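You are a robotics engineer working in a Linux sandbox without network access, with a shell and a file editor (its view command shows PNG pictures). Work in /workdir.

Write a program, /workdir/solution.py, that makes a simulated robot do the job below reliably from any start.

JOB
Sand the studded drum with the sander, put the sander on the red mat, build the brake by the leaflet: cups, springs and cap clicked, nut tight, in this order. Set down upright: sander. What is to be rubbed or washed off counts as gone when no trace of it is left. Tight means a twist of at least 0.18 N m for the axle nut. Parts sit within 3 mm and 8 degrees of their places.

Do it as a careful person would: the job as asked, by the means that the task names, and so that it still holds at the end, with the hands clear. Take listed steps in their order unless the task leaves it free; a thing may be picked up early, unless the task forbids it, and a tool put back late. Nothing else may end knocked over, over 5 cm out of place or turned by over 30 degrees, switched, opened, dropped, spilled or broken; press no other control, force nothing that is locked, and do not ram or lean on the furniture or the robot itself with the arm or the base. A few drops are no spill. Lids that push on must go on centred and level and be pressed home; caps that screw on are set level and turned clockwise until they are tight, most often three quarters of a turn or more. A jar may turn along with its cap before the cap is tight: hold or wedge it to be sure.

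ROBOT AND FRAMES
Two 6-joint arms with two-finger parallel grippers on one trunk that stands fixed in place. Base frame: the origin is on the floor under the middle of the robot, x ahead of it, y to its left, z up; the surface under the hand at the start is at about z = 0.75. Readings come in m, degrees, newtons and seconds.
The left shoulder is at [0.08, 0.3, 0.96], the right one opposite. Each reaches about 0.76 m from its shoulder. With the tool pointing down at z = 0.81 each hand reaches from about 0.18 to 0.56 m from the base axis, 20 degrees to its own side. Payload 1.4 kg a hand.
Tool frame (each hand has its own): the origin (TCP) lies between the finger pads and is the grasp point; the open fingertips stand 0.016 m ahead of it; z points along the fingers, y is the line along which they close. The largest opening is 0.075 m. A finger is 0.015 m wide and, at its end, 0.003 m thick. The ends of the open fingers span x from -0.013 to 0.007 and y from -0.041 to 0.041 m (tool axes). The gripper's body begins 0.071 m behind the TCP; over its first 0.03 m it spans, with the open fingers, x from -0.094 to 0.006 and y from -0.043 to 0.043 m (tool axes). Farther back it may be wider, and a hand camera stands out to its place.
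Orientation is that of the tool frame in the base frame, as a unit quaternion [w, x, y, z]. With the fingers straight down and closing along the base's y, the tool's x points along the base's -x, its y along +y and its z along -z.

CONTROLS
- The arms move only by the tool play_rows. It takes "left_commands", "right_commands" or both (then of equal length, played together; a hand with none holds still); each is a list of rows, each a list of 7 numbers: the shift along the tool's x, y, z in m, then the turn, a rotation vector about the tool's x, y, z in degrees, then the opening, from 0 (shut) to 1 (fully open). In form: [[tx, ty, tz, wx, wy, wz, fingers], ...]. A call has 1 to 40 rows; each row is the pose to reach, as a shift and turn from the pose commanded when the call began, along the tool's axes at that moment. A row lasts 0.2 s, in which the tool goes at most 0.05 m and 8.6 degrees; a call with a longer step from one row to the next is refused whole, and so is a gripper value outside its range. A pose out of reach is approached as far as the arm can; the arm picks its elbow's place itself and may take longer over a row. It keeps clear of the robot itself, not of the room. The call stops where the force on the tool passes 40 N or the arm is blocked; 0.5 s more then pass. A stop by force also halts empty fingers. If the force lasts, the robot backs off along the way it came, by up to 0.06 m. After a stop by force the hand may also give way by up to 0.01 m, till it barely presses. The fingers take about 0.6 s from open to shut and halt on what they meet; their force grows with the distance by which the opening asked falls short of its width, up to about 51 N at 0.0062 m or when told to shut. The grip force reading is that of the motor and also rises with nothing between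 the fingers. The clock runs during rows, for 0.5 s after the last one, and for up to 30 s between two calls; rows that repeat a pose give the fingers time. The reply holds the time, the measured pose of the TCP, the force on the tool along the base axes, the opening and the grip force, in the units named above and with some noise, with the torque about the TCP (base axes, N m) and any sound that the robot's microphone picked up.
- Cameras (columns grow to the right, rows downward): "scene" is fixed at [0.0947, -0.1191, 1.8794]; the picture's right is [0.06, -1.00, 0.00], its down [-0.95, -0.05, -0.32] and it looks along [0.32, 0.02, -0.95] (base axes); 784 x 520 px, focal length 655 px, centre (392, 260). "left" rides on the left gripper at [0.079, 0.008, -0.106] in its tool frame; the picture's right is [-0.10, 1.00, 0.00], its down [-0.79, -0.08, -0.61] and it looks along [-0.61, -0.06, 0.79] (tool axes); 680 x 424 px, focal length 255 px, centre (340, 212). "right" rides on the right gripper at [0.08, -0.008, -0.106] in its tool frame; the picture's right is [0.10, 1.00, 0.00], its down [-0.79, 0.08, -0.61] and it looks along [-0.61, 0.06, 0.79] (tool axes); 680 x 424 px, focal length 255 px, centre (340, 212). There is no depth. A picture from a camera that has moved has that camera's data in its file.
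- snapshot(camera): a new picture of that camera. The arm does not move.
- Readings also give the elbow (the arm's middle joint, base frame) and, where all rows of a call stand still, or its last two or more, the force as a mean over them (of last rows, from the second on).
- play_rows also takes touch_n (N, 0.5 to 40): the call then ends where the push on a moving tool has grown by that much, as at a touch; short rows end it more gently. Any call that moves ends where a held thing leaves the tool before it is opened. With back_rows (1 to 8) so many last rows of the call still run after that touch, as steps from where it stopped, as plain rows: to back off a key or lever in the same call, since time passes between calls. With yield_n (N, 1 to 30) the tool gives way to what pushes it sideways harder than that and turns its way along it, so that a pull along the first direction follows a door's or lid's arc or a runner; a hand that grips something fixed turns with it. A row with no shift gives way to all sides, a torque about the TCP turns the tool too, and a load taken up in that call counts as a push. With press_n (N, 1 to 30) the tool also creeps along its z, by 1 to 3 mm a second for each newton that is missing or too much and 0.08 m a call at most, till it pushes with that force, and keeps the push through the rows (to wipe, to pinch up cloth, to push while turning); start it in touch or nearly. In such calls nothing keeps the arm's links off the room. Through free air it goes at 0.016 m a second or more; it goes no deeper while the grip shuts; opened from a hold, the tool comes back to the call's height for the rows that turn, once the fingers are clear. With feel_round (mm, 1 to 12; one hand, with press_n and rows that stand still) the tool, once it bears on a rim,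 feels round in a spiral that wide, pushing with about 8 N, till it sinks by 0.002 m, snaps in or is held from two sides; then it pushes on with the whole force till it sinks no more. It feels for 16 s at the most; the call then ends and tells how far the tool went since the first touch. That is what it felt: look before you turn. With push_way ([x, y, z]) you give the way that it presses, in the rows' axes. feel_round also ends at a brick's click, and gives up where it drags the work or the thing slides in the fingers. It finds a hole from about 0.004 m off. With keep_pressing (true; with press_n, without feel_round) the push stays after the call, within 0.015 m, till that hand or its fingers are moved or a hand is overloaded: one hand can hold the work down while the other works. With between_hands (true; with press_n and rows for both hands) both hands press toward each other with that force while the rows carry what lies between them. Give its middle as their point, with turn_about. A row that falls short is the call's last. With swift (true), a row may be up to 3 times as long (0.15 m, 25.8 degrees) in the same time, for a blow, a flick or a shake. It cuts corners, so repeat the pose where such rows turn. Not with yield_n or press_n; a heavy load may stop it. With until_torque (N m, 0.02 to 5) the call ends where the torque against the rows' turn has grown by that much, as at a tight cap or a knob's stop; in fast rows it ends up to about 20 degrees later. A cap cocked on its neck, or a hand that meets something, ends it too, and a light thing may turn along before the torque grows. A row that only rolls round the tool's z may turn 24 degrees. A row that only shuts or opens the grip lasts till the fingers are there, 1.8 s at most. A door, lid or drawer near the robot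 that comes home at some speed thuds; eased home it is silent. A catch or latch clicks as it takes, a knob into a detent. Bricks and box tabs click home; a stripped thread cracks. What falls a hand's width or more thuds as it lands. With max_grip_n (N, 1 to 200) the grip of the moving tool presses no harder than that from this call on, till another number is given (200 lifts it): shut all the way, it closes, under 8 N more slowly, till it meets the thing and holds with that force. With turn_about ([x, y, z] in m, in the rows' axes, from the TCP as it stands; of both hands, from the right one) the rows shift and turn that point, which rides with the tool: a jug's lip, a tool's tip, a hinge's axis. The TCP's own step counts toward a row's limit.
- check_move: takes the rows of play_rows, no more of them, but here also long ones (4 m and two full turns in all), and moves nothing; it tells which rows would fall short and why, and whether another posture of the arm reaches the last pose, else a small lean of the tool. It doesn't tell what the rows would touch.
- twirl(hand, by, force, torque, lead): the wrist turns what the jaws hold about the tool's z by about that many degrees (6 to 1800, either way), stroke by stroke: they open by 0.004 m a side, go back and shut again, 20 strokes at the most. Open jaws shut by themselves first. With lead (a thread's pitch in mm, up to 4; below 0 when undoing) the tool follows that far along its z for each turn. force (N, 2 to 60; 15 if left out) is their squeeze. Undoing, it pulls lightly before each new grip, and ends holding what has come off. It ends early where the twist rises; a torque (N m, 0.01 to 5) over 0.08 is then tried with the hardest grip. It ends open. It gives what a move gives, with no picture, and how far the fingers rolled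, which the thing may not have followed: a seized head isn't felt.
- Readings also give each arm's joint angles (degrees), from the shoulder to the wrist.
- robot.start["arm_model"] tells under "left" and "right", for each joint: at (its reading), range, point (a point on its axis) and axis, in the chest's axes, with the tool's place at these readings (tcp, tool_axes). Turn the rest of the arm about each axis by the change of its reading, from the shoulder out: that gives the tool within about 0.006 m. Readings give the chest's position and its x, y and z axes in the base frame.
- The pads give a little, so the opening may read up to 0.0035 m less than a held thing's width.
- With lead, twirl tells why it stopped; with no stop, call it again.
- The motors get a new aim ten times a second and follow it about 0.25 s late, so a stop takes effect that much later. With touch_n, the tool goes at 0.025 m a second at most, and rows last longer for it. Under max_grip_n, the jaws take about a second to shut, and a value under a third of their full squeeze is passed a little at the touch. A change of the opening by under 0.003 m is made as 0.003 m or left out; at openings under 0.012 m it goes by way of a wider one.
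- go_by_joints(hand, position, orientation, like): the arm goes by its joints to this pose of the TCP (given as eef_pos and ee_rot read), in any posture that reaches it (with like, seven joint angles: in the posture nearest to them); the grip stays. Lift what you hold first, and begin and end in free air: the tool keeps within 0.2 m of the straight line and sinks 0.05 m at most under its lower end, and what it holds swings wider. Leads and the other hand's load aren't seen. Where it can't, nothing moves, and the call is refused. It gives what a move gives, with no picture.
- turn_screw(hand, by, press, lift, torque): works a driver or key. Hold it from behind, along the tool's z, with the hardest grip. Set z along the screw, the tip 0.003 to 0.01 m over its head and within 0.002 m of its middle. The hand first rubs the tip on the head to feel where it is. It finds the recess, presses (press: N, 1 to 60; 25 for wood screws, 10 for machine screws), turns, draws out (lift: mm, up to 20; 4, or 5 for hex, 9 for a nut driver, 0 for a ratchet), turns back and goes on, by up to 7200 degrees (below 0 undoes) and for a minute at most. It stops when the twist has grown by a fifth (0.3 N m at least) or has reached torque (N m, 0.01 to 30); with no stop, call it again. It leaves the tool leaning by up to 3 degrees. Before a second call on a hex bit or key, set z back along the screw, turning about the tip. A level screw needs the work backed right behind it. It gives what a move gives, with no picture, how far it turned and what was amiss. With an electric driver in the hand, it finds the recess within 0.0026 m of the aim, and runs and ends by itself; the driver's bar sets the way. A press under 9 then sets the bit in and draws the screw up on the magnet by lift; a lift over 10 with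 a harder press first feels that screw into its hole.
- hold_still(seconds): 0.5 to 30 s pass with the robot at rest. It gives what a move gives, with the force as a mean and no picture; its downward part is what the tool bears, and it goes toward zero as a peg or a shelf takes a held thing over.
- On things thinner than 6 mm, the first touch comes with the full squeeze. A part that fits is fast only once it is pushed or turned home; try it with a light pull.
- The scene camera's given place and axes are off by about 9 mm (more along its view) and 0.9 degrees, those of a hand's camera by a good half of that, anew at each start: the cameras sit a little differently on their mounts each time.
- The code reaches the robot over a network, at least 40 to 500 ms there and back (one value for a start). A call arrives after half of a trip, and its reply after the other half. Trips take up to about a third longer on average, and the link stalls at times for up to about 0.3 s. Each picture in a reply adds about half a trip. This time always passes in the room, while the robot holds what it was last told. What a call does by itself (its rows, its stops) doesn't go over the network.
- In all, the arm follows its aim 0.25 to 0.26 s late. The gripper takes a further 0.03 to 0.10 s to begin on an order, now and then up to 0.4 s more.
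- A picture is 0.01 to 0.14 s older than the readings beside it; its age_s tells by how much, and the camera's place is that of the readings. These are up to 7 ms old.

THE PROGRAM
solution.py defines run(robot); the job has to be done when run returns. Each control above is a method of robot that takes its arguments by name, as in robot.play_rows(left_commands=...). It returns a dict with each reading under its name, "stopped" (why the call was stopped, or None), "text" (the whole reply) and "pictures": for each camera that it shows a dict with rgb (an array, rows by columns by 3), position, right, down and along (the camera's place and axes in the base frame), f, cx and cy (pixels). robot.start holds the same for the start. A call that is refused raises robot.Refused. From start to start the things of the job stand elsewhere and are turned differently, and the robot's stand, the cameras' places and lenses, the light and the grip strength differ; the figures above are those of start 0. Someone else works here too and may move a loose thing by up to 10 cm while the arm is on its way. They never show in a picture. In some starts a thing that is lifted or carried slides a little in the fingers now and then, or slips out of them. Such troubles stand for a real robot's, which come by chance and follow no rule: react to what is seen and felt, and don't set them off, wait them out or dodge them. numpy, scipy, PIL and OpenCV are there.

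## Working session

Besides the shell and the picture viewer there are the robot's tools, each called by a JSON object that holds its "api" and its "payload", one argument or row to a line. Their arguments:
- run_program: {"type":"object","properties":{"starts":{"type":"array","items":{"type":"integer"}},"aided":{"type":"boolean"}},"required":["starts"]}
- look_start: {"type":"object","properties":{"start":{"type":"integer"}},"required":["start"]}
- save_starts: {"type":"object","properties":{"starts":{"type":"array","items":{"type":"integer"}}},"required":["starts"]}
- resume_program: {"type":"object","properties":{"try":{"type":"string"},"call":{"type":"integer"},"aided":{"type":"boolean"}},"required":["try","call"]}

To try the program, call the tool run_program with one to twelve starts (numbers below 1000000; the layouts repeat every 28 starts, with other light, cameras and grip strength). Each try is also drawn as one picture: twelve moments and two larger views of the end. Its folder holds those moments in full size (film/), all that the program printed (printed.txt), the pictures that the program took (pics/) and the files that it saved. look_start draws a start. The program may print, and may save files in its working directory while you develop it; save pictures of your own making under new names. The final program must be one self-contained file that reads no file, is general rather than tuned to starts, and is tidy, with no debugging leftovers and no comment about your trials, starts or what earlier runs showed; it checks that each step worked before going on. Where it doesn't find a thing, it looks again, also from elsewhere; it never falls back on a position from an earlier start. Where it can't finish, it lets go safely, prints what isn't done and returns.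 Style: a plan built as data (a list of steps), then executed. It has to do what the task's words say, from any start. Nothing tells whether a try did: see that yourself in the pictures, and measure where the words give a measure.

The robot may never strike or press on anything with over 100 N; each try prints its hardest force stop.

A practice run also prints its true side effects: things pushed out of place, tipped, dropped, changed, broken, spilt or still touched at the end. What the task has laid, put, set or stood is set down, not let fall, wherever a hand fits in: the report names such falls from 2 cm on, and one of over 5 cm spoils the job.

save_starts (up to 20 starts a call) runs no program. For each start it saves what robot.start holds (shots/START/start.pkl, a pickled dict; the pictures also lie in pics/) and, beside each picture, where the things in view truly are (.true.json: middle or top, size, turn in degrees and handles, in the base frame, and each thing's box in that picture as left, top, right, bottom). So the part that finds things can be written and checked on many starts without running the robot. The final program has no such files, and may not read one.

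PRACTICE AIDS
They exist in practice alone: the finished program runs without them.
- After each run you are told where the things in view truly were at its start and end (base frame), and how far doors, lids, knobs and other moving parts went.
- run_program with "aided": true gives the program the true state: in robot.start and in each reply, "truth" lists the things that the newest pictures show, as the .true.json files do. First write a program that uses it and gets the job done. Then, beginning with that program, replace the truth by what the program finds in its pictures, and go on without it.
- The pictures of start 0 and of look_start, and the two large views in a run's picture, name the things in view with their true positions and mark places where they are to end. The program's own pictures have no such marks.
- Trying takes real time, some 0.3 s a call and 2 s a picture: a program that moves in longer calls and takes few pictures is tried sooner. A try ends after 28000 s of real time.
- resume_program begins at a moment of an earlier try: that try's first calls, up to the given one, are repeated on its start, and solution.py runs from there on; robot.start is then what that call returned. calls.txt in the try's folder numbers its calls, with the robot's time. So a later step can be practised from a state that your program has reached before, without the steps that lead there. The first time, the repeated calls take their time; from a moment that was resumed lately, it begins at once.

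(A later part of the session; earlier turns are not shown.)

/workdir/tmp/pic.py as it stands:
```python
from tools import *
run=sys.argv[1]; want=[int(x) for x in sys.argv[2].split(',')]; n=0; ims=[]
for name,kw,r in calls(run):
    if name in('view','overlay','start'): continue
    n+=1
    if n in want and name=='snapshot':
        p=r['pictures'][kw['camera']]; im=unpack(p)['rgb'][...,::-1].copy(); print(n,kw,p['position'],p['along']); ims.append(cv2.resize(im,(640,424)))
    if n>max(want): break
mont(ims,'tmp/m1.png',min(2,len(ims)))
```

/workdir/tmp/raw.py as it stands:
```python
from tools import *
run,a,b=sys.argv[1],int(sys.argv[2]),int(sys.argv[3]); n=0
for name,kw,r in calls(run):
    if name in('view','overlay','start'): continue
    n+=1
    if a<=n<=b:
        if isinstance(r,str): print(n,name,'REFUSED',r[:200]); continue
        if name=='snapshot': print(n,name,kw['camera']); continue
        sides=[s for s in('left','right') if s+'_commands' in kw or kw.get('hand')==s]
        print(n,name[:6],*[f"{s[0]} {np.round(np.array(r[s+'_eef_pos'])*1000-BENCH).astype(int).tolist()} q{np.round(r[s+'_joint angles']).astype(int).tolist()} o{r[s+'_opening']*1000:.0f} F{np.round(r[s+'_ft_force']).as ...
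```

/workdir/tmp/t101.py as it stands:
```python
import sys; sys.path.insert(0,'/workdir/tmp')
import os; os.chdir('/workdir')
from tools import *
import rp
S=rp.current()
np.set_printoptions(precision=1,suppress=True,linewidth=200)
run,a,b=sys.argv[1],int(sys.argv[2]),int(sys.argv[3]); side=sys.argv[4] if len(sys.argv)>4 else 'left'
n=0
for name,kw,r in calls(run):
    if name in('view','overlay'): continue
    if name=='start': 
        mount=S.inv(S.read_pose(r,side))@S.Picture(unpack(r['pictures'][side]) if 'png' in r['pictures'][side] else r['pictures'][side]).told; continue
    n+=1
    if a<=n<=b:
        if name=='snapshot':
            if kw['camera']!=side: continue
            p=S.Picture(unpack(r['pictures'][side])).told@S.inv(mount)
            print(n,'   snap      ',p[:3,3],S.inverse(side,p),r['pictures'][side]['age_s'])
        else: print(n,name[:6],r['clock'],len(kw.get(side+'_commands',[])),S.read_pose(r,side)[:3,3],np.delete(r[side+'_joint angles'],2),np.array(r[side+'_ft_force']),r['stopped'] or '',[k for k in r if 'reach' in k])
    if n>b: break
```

```bash
cd /workdir; for r in runs/091_*; do echo $r $(grep -E "END" $r/log.txt | cut -c1-120); done; tmp/lg 091_169 880 1000 "" 190 | grep -v moved | head -120
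```

```text
runs/091_start168 [1211] END ok
runs/091_start169 [964] END failed 16 the nut is nowhere to be seen
runs/091_start170 [1260] END ok
runs/091_start171 [1317] END ok
runs/091_start173 [1514] END failed 0 the cup is nowhere to be seen
runs/091_start174 [1096] END ok
runs/091_start176 [1177] END ok
runs/091_start177 [1111] END ok
runs/091_start179 [492] END failed 8 no hand can get at the spring
runs/091_start184 [1279] END ok
runs/091_start185 [1268] END ok
runs/091_start186 [1110] END ok
[881] took nut right off [1.4 0 -0.7 -0.1 0.5 0.1] opening 20.7 [-1 -0.2 1.5]
[883] look r nut:0.76/91 f0.71 s1.1 
[883] route nut -0.0 1 r1@[431 -13 36]:0.0 r1@[544 68 151]:-0.0
[885] slip? nut 0.74 0.74 [-1.4 -0.1 0.8 -0 1.1 -0.1] [-1.6 -0.1 0.8 0 1.5 0.1]
[885] look r drum:0.64/260 nut:0.74/91 f0.82 s2.0 
[888] slip? nut 0.74 0.74 [-1.5 -0.1 0.8 0 1.4 0.1] [-1.8 -0.1 0.8 0.1 1.5 0.3]
[888] look r drum:0.63/259 nut:0.74/91 f0.80 s1.4 
[889] sink [-2.2 3.4] 3.0 [-2.1 4.4 4.7] [0 -0.4 0 ] [-0.9 -0.7 5.9] T[543,75,162]/-30/2 
[890] sink [-2.2 3.4] 3.0 [-1.9 4.8 4 ] [0.2 -0.3 0.1] [-1.7 -1.8 5.8] T[544,75,162]/-30/2 
[890] level 159.6 []
[892] slip? nut 0.73 0.73 [-1.6 -0.1 0.8 -0 1.5 0.2] [-1.8 -0.1 0.8 -0.1 1.5 0.3]
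[892] look r drum:0.61/247 nut:0.74/92 f0.81 s3.6 
[897] sink [0 0.] 3.0 [-0 -0.2 0.4] [-0.1 -0.2 -0 ] [-1.4 -0.5 5.8] T[545,70,157]/-31/0 
[897] level 155.0 [159.6]
[901] look r drum:0.61/242 nut:0.59/114 f0.79 s2.9 
[901] sits [-0.2 0.1 -0.1] 0.5 T[545,70,157]/-31/0
[901] saved before 16 901
[901] STEP 16 tighten the nut t 1839.4 cpu 169.4
[901] spanner 0.5 left 145.0 5.0
[904] look l drum:0.51/292 nut:0.43/130 f0.80 s1.8 
[908] turn 0 21.5 60.0 0.3 -0.7 150.8
[913] turn 1 21.5 59.6 0.8 -0.2 150.8
[919] FAILED tighten the nut the nut is not where it should be tighten_nut:3176 tighten:2578
[924] look l drum:0.55/230 f0.80 s1.5 
[926] look l drum:0.56/282 f0.80 s2.4 
[928] look s drum:0.76/373 f0.76 s2.3 
[928] again 0 nut True 1.10 [891 -188.4 10.9]
[928] perched True 1.07 [583.9 -2.4 77.5 18.9 -4.7 138.6]
[930] look r drum:0.00/0 f0.80 s0.6 
[932] look r drum:0.61/265 f0.82 s1.3 
[934] look s drum:0.75/373 f0.75 s2.0 
[934] again 1 nut True 1.12 [594 251.3 10.9]
[934] perched True 1.06 [550.8 33.7 104.5 -3.9 -0.2 14.8]
[936] look l drum:0.00/0 f0.74 s0.7 
[938] look l drum:0.00/0 f0.76 s0.3 
[940] look l drum:0.57/193 f0.78 s0.9 
[942] look l drum:0.49/95 f0.79 s3.2 
[944] look l drum:0.62/54 f0.78 s1.3 
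[946] look l drum:0.51/186 f0.80 s1.4 
[949] look r drum:0.49/2 f0.81 s0.7 
[951] look r drum:0.00/0 f0.74 s0.5 
[953] look r drum:0.65/189 f0.82 s2.2 
[955] look r drum:0.67/283 f0.80 s1.5 
[957] look s drum:0.76/373 f0.76 s1.8 
[957] again 2 nut True 0.69 [886.9 -178.3 10.9]
[957] perched True 0.85 [504.1 65.2 116.1 10.1 -4.6 136.7]
[959] look l drum:0.62/279 f0.78 s2.0 
[962] look r drum:0.68/98 f0.77 s1.5 
[964] look s drum:0.75/373 f0.75 s2.0 
[964] again 3 nut True 0.83 [900.1 -166.3 10.9]
[964] perched True 0.84 [504.5 65.1 115.2 10.7 -3.1 134.9]
[964] FAILED tighten the nut the nut is nowhere to be seen find_again:2907
[964] END failed 16 the nut is nowhere to be seen
```

```bash
cd /workdir && python tmp/raw.py 091_start169 903 922 | cut -c1-220; python tmp/t101.py 091_start169 903 922 left | cut -c1-150; cat src/q_survey.py
```

```text
903 play_r l [540, 70, 193] q[29, 40, 0, 62, 46, 108, 26] o36 F[3, -2, 1]  
904 snapshot left
905 play_r l [539, 68, 165] q[29, 41, 0, 68, 41, 108, 26] o36 F[1, -1, 2]  
906 play_r l [542, 71, 164] q[25, 37, 0, 75, 32, 87, -6] o36 F[3, -2, 0]  
907 play_r l [543, 73, 164] q[25, 37, 0, 75, 32, 87, -6] o22 F[2, -2, 0]  
908 play_r l [545, 74, 163] q[21, 41, 0, 68, 40, 70, -32] o22 F[-5, 1, -1]  
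909 play_r l [546, 74, 164] q[21, 41, 0, 68, 41, 70, -32] o22 F[1, 1, 1]  
910 play_r l [545, 74, 164] q[21, 41, 0, 68, 41, 70, -32] o36 F[0, -1, 0]  
911 play_r l [541, 68, 164] q[29, 41, 0, 67, 41, 107, 26] o36 F[-3, 2, -2]  
912 play_r l [541, 69, 164] q[29, 41, 0, 67, 41, 108, 26] o22 F[0, 0, 1]  
913 play_r l [546, 73, 165] q[21, 41, 0, 68, 40, 70, -31] o22 F[-3, 1, 0]  
914 play_r l [546, 73, 165] q[21, 41, 0, 68, 40, 70, -31] o21 F[-4, 1, 0]  
915 play_r l [546, 73, 166] q[21, 41, 0, 68, 40, 70, -31] o35 F[-3, 0, -1]  
916 play_r l [541, 67, 164] q[29, 41, 0, 68, 40, 108, 26] o35 F[-3, 3, -1]  
917 play_r l [540, 66, 165] q[29, 42, 0, 66, 42, 108, 26] o35 F[-2, 1, 0]  
918 play_r l [540, 71, 160] q[29, 41, 0, 67, 41, 108, 26] o35 F[6, -3, 0]  
919 play_r l [538, 70, 158] q[29, 41, 0, 68, 41, 108, 26] o30 F[1, 0, 0]  
920 play_r l [538, 70, 158] q[29, 41, 0, 68, 41, 108, 26] o30 F[2, -2, 2]  
921 play_r l [538, 71, 157] q[29, 41, 0, 68, 41, 108, 26] o40 F[1, -1, 1]  
922 play_r l [540, 71, 201] q[29, 41, 0, 59, 50, 108, 26] o40 F[-4, 2, 0]  
903 play_r 1934.6 34 [539.8  69.5 192.8] [ 29.2  40.2  62.3  46.5 107.8  26.1] [ 2.7 -1.5  1.3]  []
904    snap       [539.9  69.5 191.7] [ 29.2  40.2  62.5  46.3 107.9  26.1] 0.046
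905 play_r 1937.1 4 [539.   68.4 164.7] [ 29.3  40.7  67.7  40.9 107.8  26.2] [ 1.4 -1.4  1.9]  []
906 play_r 1939.1 5 [542.3  71.3 163.9] [24.9 37.1 74.9 32.2 86.9 -6.1] [ 2.9 -1.8  0.3]  []
907 play_r 1940.5 1 [543.1  73.4 163.9] [24.7 37.1 74.9 32.2 86.8 -6.4] [ 2.2 -1.6  0. ]  []
908 play_r 1942.6 6 [545.3  74.2 163.4] [ 21.3  40.9  67.8  40.4  70.4 -31.6] [-4.8  0.8 -1.1]  []
909 play_r 1943.7 1 [545.5  74.1 163.7] [ 21.3  41.   67.6  40.6  70.3 -31.7] [0.6 1.1 1.3]  []
910 play_r 1945.0 1 [545.4  74.2 163.5] [ 21.2  41.   67.6  40.6  70.2 -31.7] [-0.2 -1.1  0.1]  []
911 play_r 1947.8 9 [541.2  68.4 164.4] [ 29.1  41.   67.4  40.8 107.4  26. ] [-3.   2.2 -1.6]  []
912 play_r 1949.2 1 [541.1  68.7 164.4] [ 29.1  40.9  67.4  40.8 107.6  26.1] [-0.1  0.1  0.6]  []
913 play_r 1952.5 12 [545.7  72.9 165. ] [ 21.3  40.6  68.2  39.8  70.2 -31.1] [-2.7  1.  -0.5]  []
914 play_r 1953.7 1 [546.   73.3 164.9] [ 21.3  40.7  68.1  39.8  70.2 -31.1] [-4.1  1.4  0.3]  []
915 play_r 1955.0 1 [546.2  73.1 165.5] [ 21.3  40.7  68.1  39.8  70.2 -31.1] [-3.2  0.5 -0.8]  []
916 play_r 1957.8 9 [541.1  67.4 164.4] [ 29.2  40.9  67.5  40.5 107.5  26.5] [-3.4  3.  -1.3]  []
917 play_r 1958.9 1 [540.5  65.8 164.7] [ 29.4  41.5  66.2  41.7 107.7  26.5] [-1.8  0.8 -0.3]  []
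918 play_r 1960.2 1 [539.7  70.8 160. ] [ 29.2  41.4  67.4  41.2 108.2  26.4] [ 5.9 -2.9  0. ]  []
919 play_r 1961.5 1 [538.3  70.  157.9] [ 29.2  41.4  67.7  41.1 108.1  26.5] [ 1.3 -0.2 -0.5]  []
920 play_r 1962.6 1 [538.5  70.4 157.7] [ 29.2  41.4  67.8  41.  108.1  26.5] [ 1.6 -2.1  2.3]  []
921 play_r 1964.0 1 [538.2  70.7 157. ] [ 29.2  41.4  67.9  41.  108.1  26.5] [ 1.3 -0.8  1. ]  []
922 play_r 1965.9 4 [539.7  71.4 200.8] [ 29.1  41.   58.9  49.9 108.3  26.4] [-3.6  2.3 -0.1]  []


# ---------------------------------------------------------------------------------------------
# The survey: the plate is found, the hands are measured against it, and then all else is sought.
# ---------------------------------------------------------------------------------------------

SIGHT_LINE = unit([-0.25, 0.0, 1.0])   # from a hand's camera, clear of the fingers
AHEAD, WORK_AREA = box(200, 1000, -500, 600), box(-320, 360, -500, 520)
SURVEY_SPOTS = ((-170, 320), (30, 300), (220, 300), (100, 110), (-170, 110), (-160, -110), (40, -240), (-160, -340))
WANTED = (DRUM, MAT, SANDER, RIGHT_SHOE, LEFT_SHOE, CAP, BEARING, BEARING, SPACER, WASHER, SPRING, SPRING, NUT, CUP, CUP, CYLINDER)
JUST_FOUND = np.array([6, 6, 0.3, 0.05, 0.05, 3])
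LEAST_MERITS = (1.6, 1.55, 1.45, 1.3)   # of a find, round by round


def outlooks(cell, hand, point, facing=None):
    """Ever new poses from which a hand's camera has a point in clear view, rather from where it is facing; each with its cost."""
    yaw, pitch, swing, distance = np.mgrid[-45:46:15, -15:56:10, -20:21:20, 170:531:30].reshape(4, -1)
    poses = rz(heading(point - shoulder(hand.side)) + yaw) @ ry(180 - pitch) @ rx(swing)
    poses[:, :3, 3] = point - apply(poses, [hand.mount[:3, 3]])[:, 0] - distance[:, None] * (poses[:, :3, :3] @ SIGHT_LINE)
    room = cell.room(hand)
    joints = room.joints(poses)
    costs = strain(joints) + np.abs(distance - 230) / 50 + np.abs(pitch - 10) / 40 + np.where(poses[:, 2, 3] > 135, 0, np.inf)
    if facing is not None:
        costs += np.degrees(np.arccos(-poses[:, :3, :3] @ SIGHT_LINE @ facing)) / 6
    near = point + unit(apply(poses, [hand.mount[:3, 3]])[:, 0] - point)[:, None] * np.arange(45, 130, 12)[:, None]
    costs[costs < np.inf] += 3 * (1 - room.gap(near[costs < np.inf]) / 20)   # for what stands in the line of sight
    while costs.min() < np.inf:
        k = costs.argmin()
        if room.free(poses[k:k + 1], FULL_OPENING)[0] >= WAY_MARGIN:
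            yield costs[k], poses[k]
            costs += 4 * np.exp(-np.nansum(np.square(joints - joints[k]), axis=1) / 30 ** 2)
        costs[k] = np.inf


def next_view(outlook):
    for _, pose in outlook:
        return pose
    raise Failed("there is no clear view")


def view_from(cell, camera, doubt=0.5):
    picture = camera.snapshot()
    if cell.plate:
        cell.look(camera, cell.marks, 0, picture)
    held = [apply(hand.held.pose, hand.held.kind.shape.faces) for hand in cell.hands if hand.held]
    return View(picture, camera.eye, np.concatenate([cell.hiders(camera), camera.fingers, *held]), doubt)


def views_of(cell, spots, ranks):
    """Views of some spots on the bench, from the outlooks of some ranks of the better hand, and a view of it all."""
    shots, views = [], []
    for spot, rank in itertools.product(spots, ranks):
        options = [(*option, hand) for hand in cell.hands for option in itertools.islice(outlooks(cell, hand, spot), rank, rank + 1)]
        shots += sorted(options, key=lambda option: option[0])[:1]
    for _, pose, hand in sorted(shots, key=lambda shot: (shot[2].parked, shot[2].side)):
        with contextlib.suppress(NoWay):
            cell.travel(hand, pose, None if hand.held else FULL_OPENING)
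            views.append(view_from(cell, hand))
    cell.park_all()
    return views + [view_from(cell, cell.watcher)]


def seek(cell, wanted, spots):
    """Finds a thing for each of some kinds: first at some spots, then all over the bench and from other sides."""
    wanted, views = list(wanted), []
    for attempt, least in enumerate(LEAST_MERITS):
        views += views_of(cell, spots, [attempt])
        search, spots = Search(cell.plate.pose, WORK_AREA, views, cell.things), []
        for kind in list(wanted):
            merit, like, pose = search.find(SHOES if kind in SHOES else [kind], 4 + attempt)
            pose = pose @ rz(0 if like is kind else 180)
            LOG("seek", attempt, kind.name, f"{merit:.2f}", apply(inv(cell.plate.pose), pose[:3, 3]), search.last)
            if merit > least:
                search.note(kind, pose)
                cell.add(kind, pose, doubt_of(kind))
                wanted.remove(kind)
            else:
                spots += [apply(pose, kind.middle)] if kind is not LEAFLET else survey_spots(cell)[4:6]
        if not wanted:
            return
        if attempt and LEAFLET not in wanted:
            spots += survey_spots(cell)
    raise Failed(f"the {wanted[0].name} is nowhere to be seen")


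def doubt_of(kind):
    """About a thing that has just been found where it lies flat."""
    return JUST_FOUND + (kind is SPRING or kind in TIPPED) * np.array([0, 0, 0.3, 3, 3, 0])


def find_again(cell, thing):
    """Finds a thing that has been moved or has fallen; it may lie on its side, or on top of others."""
    place, name = apply(thing.pose, thing.kind.middle) * [1, 1, 0], thing.kind.name
    on_plate = np.linalg.norm((place - cell.plate.pose[:3, 3])[:2]) < 100
    kinds = [kind for kind in dict.fromkeys(WANTED + TIPPED) if kind.name == name]
    others = [other for other in cell.things if other is not thing]
    thing.put(shift(*place) @ lying(thing.kind, 0), JUST_FOUND)
    views, spots = views_of(cell, [place + SHOE_WEB * on_plate * UP], [0, 1]), []
    for attempt, least in enumerate(LEAST_MERITS):
        if attempt:
            views += views_of(cell, spots, [attempt + 1])
        merit, kind, pose = Search(cell.plate.pose, WORK_AREA, views, others).find(kinds, 4 + attempt)
        doubt, middle = doubt_of(kind), apply(pose, kind.middle)
        least -= 0.35 * (kind is thing.kind and np.hypot(*(middle - place)[:2]) < 10)   # it has stayed where it was
        LOG("again", attempt, name, kind in TIPPED, f"{merit:.2f}", middle)
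        spots = [middle] + survey_spots(cell) * (attempt == 1)
        if thing.kind not in (DRUM, MAT) and (merit < least or cell.room(cell.hands[0], [thing]).gap(apply(pose, kind.points)) < 10):
            perched = Rummage(place if merit < least else middle, views, others, name).find(kinds, 4 + attempt)
            LOG("perched", perched[1] in TIPPED, f"{perched[0]:.2f}", pose_step(perched[2]))
            spots += [apply(perched[2], kind.middle)]
            if perched[0] > merit + 0.08:
                (merit, kind, pose), doubt = perched, ASTRAY
        if merit > least:
            thing.kind = kind
            return thing.put(pose, doubt)
    raise Hopeless(f"the {name} is nowhere to be seen")


def survey_spots(cell):
    return [apply(cell.plate.pose, [*spot, 0]) for spot in SURVEY_SPOTS]


def find_fingers(cell, hand):
    """The fingers in a hand's picture show where its camera sits."""
    belief, picture = cell.belief, hand.snapshot()
    ways = np.eye(len(belief.mean))[belief.blocks[hand.side, "mount"]][:3]
    fits = [belief.fit(picture, hand.camera, hand.sights, hand.body, 0, (8, *SPREADS), step @ ways)
            for step in itertools.product((-6, 0, 6), (-6, 0, 6), (-12, 0, 12))]
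    belief.accept(max(fits, key=lambda fit: sum(fit.scores) - fit.surprise / 30))


def find_plate(cell):
    """Finds the plate with cameras that are not yet measured."""
    views = [view_from(cell, cell.watcher, 1.0)]
    for hand in cell.hands:
        hand.forget()
        find_fingers(cell, hand)
        hand.go(shift(z=max(185 - hand.pose[2, 3], 0)) @ hand.pose @ ry(-15))
        hand.sync()
    for yaw in (-15, 10, -40):
        for hand in cell.hands:
            side = SIDES[hand.side]
            cell.move(hand, tool_pose([330, side * 200, 235], side * yaw, 15))
            views.append(view_from(cell, hand, 4.0))
            cell.park(hand)
        views.append(view_from(cell, cell.watcher, 1.0))
        search = Search(np.eye(4), AHEAD, views)
        merit, _, pose = search.find([PLATE], 8)
        LOG("plate", merit, pose_step(pose), search.last)
        if merit > 1.1:
            return cell.add(PLATE, shift(*pose[:2, 3]), [15, 15, 0.7, 0.01, 0.01, 6])
    raise Failed("the backing plate is nowhere to be seen")


def turn_plate(cell, hand, picture):
    """Turns the plate's pose to where its pins fit a picture best."""
    base = shift(*cell.plate.base[:2, 3])

    def merit(yaw):
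        cell.plate.base = base @ rz(yaw)
        return cell.belief.fit(picture, hand.camera, [cell.plate.sight], hand.solid, 60, (12, 8, *SPREADS)).scores[0]

    cell.plate.base = base @ rz(max(range(-60, 61, 10), key=merit))


def measure_hand(cell, hand, first):
    """Looks at the plate from several sides, which shows the arm's and the camera's errors."""
    good = 0
    for _, pose in itertools.islice(outlooks(cell, hand, apply(cell.plate.pose, [0, 0, 60])), 12):
        with contextlib.suppress(NoWay):
            cell.travel(hand, pose)
            picture = hand.snapshot()
            if first and not good:
                turn_plate(cell, hand, picture)
            good += cell.look(hand, [cell.plate], 60 if good < 3 else 10, picture, 0.53, (12, 8, *SPREADS))
        if good == 5:
            hand.measured = True
            return
    raise Failed(f"the {hand.side} hand cannot make out the backing plate")


def nearer_hand(cell, thing):
    return min(cell.hands, key=lambda hand: distance_from(hand, thing))


def tell_shoes_apart(cell):
    """The shoes are mirror images with much the same outline; a close look at each shows which is which."""
    shoes = [cell.the(kind) for kind in SHOES]
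    views = views_of(cell, [apply(shoe.pose, shoe.kind.middle) for shoe in shoes], [0])
    search = Search(cell.plate.pose, WORK_AREA, views, [thing for thing in cell.things if thing not in shoes])
    ways = [[(*search.tried(kind, shoe.pose @ rz(0 if kind is shoe.kind else 180)), kind) for shoe, kind in zip(shoes, kinds)]
            for kinds in (SHOES, SHOES[::-1])]
    LOG("shoes", [[round(float(f[0]), 2) for f in way] for way in ways])
    for shoe, (_, pose, kind) in zip(shoes, max(ways, key=lambda way: way[0][0] + way[1][0])):
        shoe.kind = kind
        shoe.put(pose, JUST_FOUND)


def survey(cell):
    cell.things, cell.plate, cell.lost = [], None, set()
    cell.plate = find_plate(cell)
    nearer = nearer_hand(cell, cell.plate)
    measure_hand(cell, nearer, True)
    measure_hand(cell, cell.other(nearer), False)
    cell.park_all()
    cell.look(cell.watcher, [cell.plate], 24)
    for kind, pose in FIXTURES.items():
        cell.add(kind, cell.plate.pose @ pose, RESTING)
    seek(cell, [LEAFLET], apply(cell.plate.pose, [(30, 120, 60), (30, -120, 60)]))
    seek(cell, WANTED, survey_spots(cell))
    tell_shoes_apart(cell)
```

```bash
cd /workdir && tmp/lg 091_173 0 130 "seek|plate|FAILED|CHECK" 170 | head -70; tmp/lg 091_179 395 445 "" 210 | grep -v "moved" | head -70
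```

```text
[14] plate 1.5 [560 37.6 -0.1 -0 -0 0.6] [(0.33,0.59),(0.26,0.55),(0.22,0.18)]
[16] look l plate:0.66/734 f0.82 s3.4 
[18] look l plate:0.63/697 f0.80 s1.5 
[20] look l plate:0.63/726 f0.82 s1.6 
[22] look l plate:0.60/683 f0.82 s1.9 
[24] look l plate:0.66/645 f0.81 s2.6 
[27] look r plate:0.64/669 f0.79 s1.8 
[29] look r plate:0.60/679 f0.81 s1.8 
[31] look r plate:0.60/697 f0.73 s2.2 
[33] look r plate:0.64/687 f0.81 s1.7 
[35] look r plate:0.60/670 f0.82 s2.3 
[37] look s plate:0.63/805 f0.63 s2.9 
[39] look l plate:0.69/720 f0.82 s1.7 
[42] look r plate:0.55/625 f0.77 s2.0 
[44] look s plate:0.64/805 f0.64 s0.8 
[44] seek 0 leaflet 1.93 [270.1 15.5 0.1] [(0.51,0.71),(0.51,0.7),(0.51,0.69)]
[46] look l plate:0.68/656 f0.67 s2.4 
[48] look l plate:0.70/232 f0.83 s1.9 
[50] look l plate:0.65/61 f0.81 s1.6 
[52] look l plate:0.69/686 f0.79 s1.8 
[54] look l plate:0.72/526 f0.78 s1.9 
[57] look r plate:0.71/630 f0.81 s3.0 
[59] look r plate:0.66/495 f0.82 s1.6 
[61] look r plate:0.67/709 f0.83 s2.4 
[63] look s plate:0.64/804 f0.64 s0.4 
[63] seek 0 drum 1.92 [26.1 -349.3 0 ] [(0.51,0.7),(0.51,0.7),(0.51,0.69)]
[63] seek 0 red mat 2.10 [-184.1 -342.8 0 ] [(0.75,0.68),(0.48,0.37),(0.51,0.11)]
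[63] seek 0 sander 1.96 [-215.6 -235 -0 ] [(0.49,0.73),(0.4,0.73),(0.34,0.26)]
[63] seek 0 right shoe 1.67 [-117.8 349 14 ] [(0.45,0.61),(0.36,0.61),(0.42,0.56)]
[63] seek 0 left shoe 1.59 [-61 309.1 14 ] [(0.37,0.61),(0.38,0.53),(0.32,0.35)]
[63] seek 0 cap 1.75 [163.6 321.2 0.1] [(0.42,0.66)]
[63] seek 0 bearing 1.96 [-140 56 -0.] [(0.37,0.8),(0.37,0.78),(0.29,0.25)]
[63] seek 0 bearing 1.93 [-141.1 155.8 -0 ] [(0.37,0.78),(0.29,0.25),(0.26,0.23)]
[63] seek 0 spacer 1.81 [-236.7 229.9 -0 ] [(0.38,0.71),(0.25,0.68)]
[63] seek 0 washer 2.24 [-181.3 -35.5 12 ] [(0.68,0.78),(0.41,0.33)]
[63] seek 0 spring 2.15 [39.8 201.6 16.2] [(0.64,0.75),(0.57,0.59),(0.59,0.56)]
[63] seek 0 spring 1.75 [109.4 159.7 5.1] [(0.57,0.59),(0.59,0.56)]
[63] seek 0 nut 1.77 [-154.7 -160.8 -0 ] [(0.62,0.57)]
[63] seek 0 cup 2.00 [-177.1 314.7 -0 ] [(0.49,0.76)]
[63] seek 0 cup 0.88 [-110 294.8 -0 ] [(0.25,0.32),(0.23,0.32),(0.2,0.27)]
[63] seek 0 cylinder 1.95 [-47.7 165.5 -0 ] [(0.58,0.68),(0.65,0.43),(0.57,0.42)]
[65] look l plate:0.69/262 f0.78 s1.2 
[67] look l plate:0.69/68 f0.80 s1.3 
[69] look s plate:0.64/804 f0.64 s0.4 
[69] seek 1 left shoe 1.66 [-61.1 309.2 14 ] [(0.42,0.62),(0.47,0.46),(0.34,0.38)]
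[69] seek 1 cup 0.56 [371.9 -274.9 0 ] [(0.13,0.21),(0.13,0.21),(0.14,0.17)]
[71] look l plate:0.79/49 f0.74 s1.6 
[73] look l plate:0.66/773 f0.80 s3.4 
[75] look l plate:0.63/59 f0.81 s1.8 
[77] look l plate:0.71/644 f0.79 s1.6 
[79] look l plate:0.69/347 f0.76 s1.8 
[82] look r plate:0.00/0 f0.82 s0.5 
[84] look r plate:0.66/369 f0.77 s2.5 
[86] look r plate:0.71/72 f0.80 s3.3 
[88] look r plate:0.72/61 f0.79 s1.6 
[90] look s plate:0.64/804 f0.64 s0.4 
[90] seek 2 cup 0.56 [288.5 -340.2 0 ] [(0.14,0.21),(0.13,0.18),(0.13,0.18)]
[92] look l plate:0.65/105 f0.63 s0.7 
[94] look l plate:0.69/688 f0.80 s1.5 
[96] look l plate:0.00/0 f0.79 s0.5 
[98] look l plate:0.68/516 f0.82 s1.8 
[100] look l plate:0.69/635 f0.82 s1.1 
[103] look r plate:0.00/0 f0.82 s0.4 
[105] look r plate:0.69/628 f0.82 s2.1 
[107] look r plate:0.68/653 f0.82 s1.7 
[109] look r plate:0.65/98 f0.82 s0.7 
[111] look s plate:0.64/804 f0.64 s0.3 
[111] seek 3 cup 0.64 [48.9 -462.3 0 ] [(0.12,0.26),(0.12,0.18),(0.13,0.15)]
[111] FAILED find the things the cup is nowhere to be seen survey:3001 seek:2874
[123] plate 1.7 [551.5 24.1 0.1 0 0 -0.4] [(0.38,0.64),(0.27,0.18),(0.29,0.12)]
[396] look l bearing:0.79/204 f0.66 s3.4 
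[398] slip? spring 0.67 0.69 [0.1 -0.5 1 -1.8 -0.1 0.7] [0.3 -0.5 0.8 -1.9 -0.2 0.6]
[398] look l spring:0.67/81 f0.72 s1.1 
[400] down [1.7 -0.6 0.9] [-2.8 0.2 9.1]
[404] look l spring:0.77/150 f0.68 s2.1 
[404] route spring 2.8 54 l943@[310 138 17]:1.2 l943@[536 23 67]:1.6
[406] look l spring:0.75/128 f0.63 s1.5 
[408] look l spring:0.79/128 f0.77 s2.2 
[412] took spring left off [-2.9 -0 -1 0.1 0 0.5] opening 8.4 [0.9 -0.9 0.6]
[414] look l spring:0.81/54 f0.75 s1.7 
[414] route spring 4.0 11 l0@[311 138 54]:2.4 l0@[536 23 67]:1.6
[416] look l plate:0.61/379 spring:0.79/54 f0.64 s1.9 
[419] look l plate:0.61/327 spring:0.80/48 f0.64 s1.3 
[424] sink [0 0.] 3.0 [0 0.2 1.7] [0.1 0 -0 ] [-0.1 -0.7 5 ] T[532,18,64]/90/1 
[425] bear 14 [0.2 0.9 4.3] [0.7 -1.1 -1 ]
[426] bear 20 [-0.7 1 7.6] [0.8 -0.6 -1.8]
[427] bear 25 [-0.3 0.2 1.5] [1.6 0.7 -1.7]
[432] look l plate:0.61/416 spring:0.79/110 f0.61 s2.4 
[432] sits [0.8 0.1 -0 ] 0.1 T[533,19,61]/91/1
[432] choose 4.0 left 132.0
[434] look l plate:0.53/346 spring:0.80/95 f0.76 s2.3 
[436] look l plate:0.52/348 spring:0.82/74 f0.71 s2.8 
[440] on [-2.8 2.7 4.4]
[443] centred [-1.3 2.5 3.7]
[444] bear 14 [-4.8 2.7 4 ] [-0.9 -1.9 -1 ]
[445] bear 20 [1.9 1.2 4.6] [0.2 -0.8 -0.2]
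```

```bash
cd /workdir && ls runs/091_start173/pics | head -40 | tr '\n' ' '; python tmp/pic.py 091_start173 46,48,63,65; tmp/lg 091_179 445 492 "" 210 | grep -v "moved" | head -40; cat src/p_find.py
```

```text
000_left.json 000_left.png 000_right.json 000_right.png 000_scene.json 000_scene.png 001_scene.json 001_scene.png 002_left.json 002_left.png 005_right.json 005_right.png 010_left.json 010_left.png 014_right.json 014_right.png 017_scene.json 017_scene.png 020_left.json 020_left.png 023_left.json 023_left.png 026_left.json 026_left.png 029_left.json 029_left.png 032_left.json 032_left.png 037_right.json 037_right.png 039_right.json 039_right.png 042_right.json 042_right.png 045_right.json 045_right.png 048_right.json 048_right.png 051_scene.json 051_scene.png 46 {'camera': 'left'} [0.29 0.34 1.  ] [ 0.66 -0.03 -0.75]
48 {'camera': 'left'} [0.45 0.32 0.98] [ 0.78 -0.09 -0.62]
63 {'camera': 'scene'} [ 0.1  -0.79  1.99] [ 0.28  0.51 -0.81]
65 {'camera': 'left'} [0.3  0.35 0.95] [ 0.71 -0.52 -0.47]
[445] bear 20 [1.9 1.2 4.6] [0.2 -0.8 -0.2]
[446] bear 25 [0.4 2.1 2.3] [-0.5 -3 0.3]
[447] bear 30 [7.6 -1.3 0.9] [-0 -1.6 0.8]
[450] look l plate:0.55/396 spring:0.74/103 f0.79 s4.3 
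[450] sits [3.6 0.2 -0.7] 0.6 T[533,19,61]/91/32
[452] roll 24 3.0 2.9 T[533,19,61]/91/32
[452] look l plate:0.62/430 spring:0.80/139 f0.75 s3.2 
[454] roll -24 3.3 3.0 T[533,19,61]/91/32
[454] look l plate:0.66/393 spring:0.79/132 f0.82 s2.6 
[456] look l plate:0.61/388 spring:0.78/123 f0.76 s2.1 
[456] sits [1.9 -0.9 -0.7] 23.5 T[533,19,61]/91/32
[456] choose inf left 170.0
[456] FAILED click the far spring in no hand can get at the spring fit:3134 press_home:3113 press:2108
[459] look l plate:0.60/386 spring:0.77/125 f0.80 s7.3 
[459] sits [1.8 -0.7 -0.5] 23.7 T[533,19,61]/91/32
[459] choose inf left 170.0
[459] FAILED click the far spring in no hand can get at the spring fit:3134 press_home:3113 press:2108
[462] look l plate:0.62/388 spring:0.77/125 f0.79 s3.1 
[462] sits [1.7 -0.7 -0.5] 24.2 T[533,19,61]/91/32
[462] choose inf left 170.0
[462] FAILED click the far spring in no hand can get at the spring fit:3134 press_home:3113 press:2108
[465] look l plate:0.61/391 spring:0.77/124 f0.80 s2.8 
[465] sits [1.7 -0.7 -0.5] 24.7 T[533,19,61]/91/32
[465] choose inf left 170.0
[465] FAILED click the far spring in no hand can get at the spring fit:3134 press_home:3113 press:2108
[468] look l plate:0.62/389 spring:0.76/123 f0.80 s3.6 
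[468] sits [1.7 -0.8 -0.4] 25.1 T[533,19,61]/91/32
[468] choose inf left 170.0
[468] FAILED click the far spring in no hand can get at the spring fit:3134 press_home:3113 press:2108
[471] look l plate:0.62/387 spring:0.77/123 f0.80 s2.7 
[471] sits [1.6 -0.8 -0.4] 25.7 T[533,19,61]/91/32
[471] choose inf left 170.0
[471] FAILED click the far spring in no hand can get at the spring fit:3134 press_home:3113 press:2108
[474] look l plate:0.62/384 spring:0.78/123 f0.80 s2.1 
[474] sits [1.6 -0.8 -0.4] 26.2 T[533,19,61]/91/32
[474] choose inf left 170.0
[474] FAILED click the far spring in no hand can get at the spring fit:3134 press_home:3113 press:2108
[477] look l plate:0.64/378 spring:0.78/124 f0.79 s2.3 
[477] sits [1.5 -0.8 -0.3] 26.8 T[533,19,61]/91/32
[477] choose inf left 170.0


# ---------------------------------------------------------------------------------------------
# Finding: a kind's paint is sought all over the bench, and the best places are tried by its edges.
# ---------------------------------------------------------------------------------------------

CELL_SIZE, PROBES = 3.0, 80


@functools.cache
def probes(kind, lie):
    """For each paint: points of a lying thing that have it, and points just round the thing."""
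    points = apply(lying(kind, lie), kind.points)
    low, high = points[:, :2].min(0) - 12, points[:, :2].max(0) + 12
    plan = np.mgrid[low[0]:high[0]:1.5, low[1]:high[1]:1.5].reshape(2, -1).T
    distances, nearest = cKDTree(points[:, :2]).query(plan)
    around = np.c_[plan, points[nearest, 2]][(distances > 6) & (distances < 8)]
    ends = np.abs(kind.points[:, 0]) > kind.waist
    parts = {kind.paint: points[~ends], "dark": points[ends]} if ends.any() else {kind.paint: points}
    return {paint: [group[np.linspace(0, len(group) - 1, PROBES).astype(int)] for group in (part, around)]
            for paint, part in parts.items()}


def lying(kind, lie):
    """A thing's pose with its middle over the origin; lie 0 is on the bench, 1 on a fixture."""
    return shift(*-apply(kind.lies[lie], kind.middle)[:2]) @ kind.lies[lie]


class View:
    """A picture from a known place. doubt: about that place, in degrees."""

    def __init__(self, picture, eye, hiders, doubt=0.5):
        self.picture, self.eye, self.hiders, self.doubt = picture, eye, hiders, doubt

    def uncovered(self, faces):
        """Which pixels are clear of some triangles."""
        faces, covered = apply(inv(self.eye), faces), np.zeros(self.picture.rgb.shape[:2], np.uint8)
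        for corners in self.picture.project(faces[(faces[..., 2] > 5).all(1)]).clip(-9000, 9000).astype(np.int32):
            cv2.fillConvexPoly(covered, corners, 1)
        return cv2.dilate(covered, np.ones((5, 5), np.uint8)) == 0


class Search:
    """Looks for things within a box on the bench, given in some frame, in some views."""

    doubt = np.array([10, 10, 0.3, 0.05, 0.05, 8])   # about a place that the paint shows

    def __init__(self, frame, area, views, known=()):
        self.grid, self.size = frame @ shift(*area[0]), ((area[2] - area[0]) / CELL_SIZE).astype(int)
        self.views, self.faces = [], [NO_FACES]
        for view in views:
            view.open = view.uncovered(view.hiders)
            view.weights = self.weights(view).astype(np.float32)
            weights = view.weights * self.chart(view, view.open, 0)
            if weights.sum() > 300:
                colours = np.log(view.picture.smooth + 8)
                view.colours = colours - np.median(self.chart(view, colours, 0)[weights > 0.2 * weights.max()], 0)
                self.views.append(view)
        self.fixtures, self.taken = np.zeros((2, *self.size), np.uint8)
        for thing in known:
            self.note(thing.kind, thing.pose)

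    def note(self, kind, pose):
        """Takes a known thing into account."""
        faces, fixture = apply(pose, kind.shape.faces), kind in FIXTURES
        for corners in (apply(inv(self.grid), faces[faces[..., 2].min(1) < 50])[..., 1::-1] / CELL_SIZE).round():
            cv2.fillConvexPoly(self.fixtures if fixture else self.taken, corners.astype(np.int32), 1)
        if not fixture:
            self.faces.append(faces)
            for view in self.views:
                view.open &= view.uncovered(faces)

    def berths(self, kind):
        """The ways in which a thing may rest: its lie, the height of its floor, and where it can do so."""
        roomy = ndimage.distance_transform_edt(1 - self.taken) * CELL_SIZE > min(np.ptp(kind.points[:, :2], axis=0).min() / 2, 10)
        return [(lie, 0, roomy & (self.fixtures == lie)) for lie in range(len(kind.lies))]

    def spots(self, view, height):
        """Maps (row, column, 1) of the grid at a height to the camera's frame."""
        return (inv(view.eye) @ self.grid @ shift(z=height))[:3, [0, 1, 3]] * [CELL_SIZE, CELL_SIZE, 1]

    def chart(self, view, image, height):
        lens = np.r_[np.c_[view.picture.focal * np.eye(2), view.picture.centre], [UP]]
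        return cv2.warpPerspective(image.astype(np.float32), (lens @ self.spots(view, height))[:, [1, 0, 2]],
                                   tuple(self.size[::-1]), flags=cv2.INTER_LINEAR | cv2.WARP_INVERSE_MAP)

    def weights(self, view):
        """How sharply a view shows each place: pixels to the mm, up to 1."""
        depth = np.tensordot(self.spots(view, 0)[2], [*np.indices(self.size), np.ones(self.size)], 1)
        return np.where(depth > 50, view.picture.focal * np.sqrt(view.eye[2, 3] / depth.clip(50) ** 3), 0).clip(0, 1)

    def candidates(self, kind, count):
        """The poses at which the paint best fills the thing and stays out of what is round it."""
        reach = np.linalg.norm(kind.points[:, :2] - kind.middle[:2], axis=1).max()
        margin = int((reach + 16) / CELL_SIZE) + 2

        @functools.cache
        def likeness(paint, view):
            mixes = [view.colours @ np.float32(PAINTS[name]) for name in paint.split()]
            return np.dstack([np.maximum.reduce(mixes).clip(0, 1) * view.open, view.open])

        @functools.cache
        def layer(paint, level):
            sums = sum(self.chart(view, likeness(paint, view), 6 * level) * view.weights[..., None] for view in self.views)
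            patches = cv2.morphologyEx(sums[..., 0] / (sums[..., 1] + 0.15), cv2.MORPH_TOPHAT, np.ones((2 * margin - 7,) * 2))
            return np.pad(patches, margin)

        def mean(paint, points):
            cells = np.round(points / [CELL_SIZE, CELL_SIZE, 6] + [margin, margin, 0]).astype(int)
            return sum(layer(paint, level)[i:i + self.size[0], j:j + self.size[1]] for i, j, level in cells) / len(cells)

        def score(lie, pose):
            parts = [mean(paint, apply(pose, inside)) - mean(paint, apply(pose, around))
                     for paint, (inside, around) in probes(kind, lie).items()]
            return np.clip(parts, 0, None).prod(0) ** (1 / len(parts))

        tries = [(lie, shift(z=floor) @ rz(yaw), where)
                 for lie, floor, where in self.berths(kind) for yaw in yaws_to_try(kind, kind.lies[lie])]
        scores = np.array([score(lie, pose) * where for lie, pose, where in tries], np.float32)
        found = []
        for _ in range(count):
            k, i, j = np.unravel_index(scores.argmax(), scores.shape)
            lie, pose, _ = tries[k]
            found.append((float(scores[k, i, j]), self.grid @ shift(i * CELL_SIZE, j * CELL_SIZE) @ pose @ lying(kind, lie)))
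            alike = [other[:3, 0] @ pose[:3, 0] > 0.8 for _, other, _ in tries]
            near = int(reach / CELL_SIZE / 2) + 3
            scores[alike, max(i - near, 0):i + near + 1, max(j - near, 0):j + near + 1] = -1
        return found

    def clearest(self, kind, pose, count):
        points = apply(pose, kind.points[::len(kind.points) // 60])
        merits = []
        for view in self.views:
            seen = apply(inv(view.eye), points)
            shown = view.picture.shows(seen) & (view.picture.sample(view.picture.project(seen)[None], np.uint8(view.open))[0] > 0)
            merits.append(shown.mean() ** 2 * view.picture.focal / np.linalg.norm(seen.mean(0)))
        return [self.views[k] for k in np.argsort(merits)[::-1][:count] if merits[k] > 0.2 * max(merits)]

    def tried(self, kind, pose):
        """A pose made exact by the edges in the clearest views, and the share of the edges that were met."""
        belief, met, count = Belief(), 0.0, 10
        thing, astray = Thing(belief, kind, pose, self.doubt), min(np.ptp(kind.points[:, :2], axis=0).max() / 10, 15)
        for view in self.clearest(kind, pose, 3):
            belief.reset(view, [2, 2, 2] + [view.doubt] * 3)
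            camera = functools.partial(belief.stepped, key=view, pose=view.eye, pivot=view.eye)
            reach, astray = view.picture.focal * (view.doubt / 40 + astray / np.linalg.norm((view.eye - pose)[:3, 3])), 0
            fit = belief.fit(view.picture, camera, [thing.sight], np.concatenate([view.hiders, *self.faces]), round(reach))
            belief.accept(fit)
            if kind is SPRING:
                unroll(thing, view.picture, camera(belief.mean)[0], thing.pose, np.concatenate([view.hiders, *self.faces]))
            met, count = met + fit.scores[0] * fit.counts[0] * np.exp(-fit.surprise ** 2 / 100), count + fit.counts[0]
        return met / count, thing.pose

    def find(self, kinds, count=4):
        """The best find of one of some kinds, as its merit, kind and pose."""
        finds = [(paint, kind, pose) for kind in kinds for paint, pose in self.candidates(kind, count * kind.faint)]
        best = max(paint for paint, _, _ in finds)
        tries = [(paint + 0.2 * (kind.faint - 1), kind, *self.tried(kind, pose @ nearby))
                 for paint, kind, pose in finds if paint >= 0.6 * best / kind.faint for nearby in kind.nearby]
        paint, kind, edges, pose = max(tries, key=lambda found: found[0] + 2 * found[2])
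        self.last = sorted([(round(t[0], 2), round(float(t[2]), 2)) for t in tries], key=lambda t: -t[0] - 2 * t[1])[:3]
        return paint + 2 * edges, kind, pose


class Rummage(Search):
    """Looks for a thing that may have come down askew and on top of others."""

    doubt = np.array([10, 10, 4, 8, 8, 8])

    def __init__(self, spot, views, known, name):
        super().__init__(shift(*spot[:2]), box(-120, 120, -120, 120), views, [thing for thing in known if thing.kind.name == name])
        self.faces += [apply(thing.pose, thing.kind.shape.faces) for thing in known]
        spindle = np.concatenate([NO_FACES] + [apply(thing.pose, SPINDLE.faces) for thing in known if thing.kind is PLATE])
        for view in self.views:
            view.open &= view.uncovered(spindle)
        points = np.concatenate([apply(inv(self.grid) @ thing.pose, thing.kind.points) for thing in known])
        self.tops = np.zeros(self.size + 2)
        np.maximum.at(self.tops, tuple(np.clip(points[:, :2] / CELL_SIZE + 1.5, 0, self.size + 1).astype(int).T), points[:, 2])
        self.tops = self.tops[1:-1, 1:-1]

    def berths(self, kind):
        highest = ndimage.maximum_filter(self.tops, int(np.ptp(kind.points, axis=0).max() / CELL_SIZE))
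        lowest = ndimage.minimum_filter(self.tops, 5)
        return [(0, floor, (highest > floor - 4) & (lowest < floor + 8)) for floor in np.arange(0, min(highest.max(), 140) + 4, 6)]


def yaws_to_try(kind, lie):
    if len(kind.turns) > 6 or kind in (PLATE, DRUM):
        return [0]
    if kind is LEAFLET:
        return np.arange(-66, 67, 6)   # it faces the robot
    return np.arange(0, 360 / (len(kind.turns) if lean(lie) < 1 else 1), 15)
```

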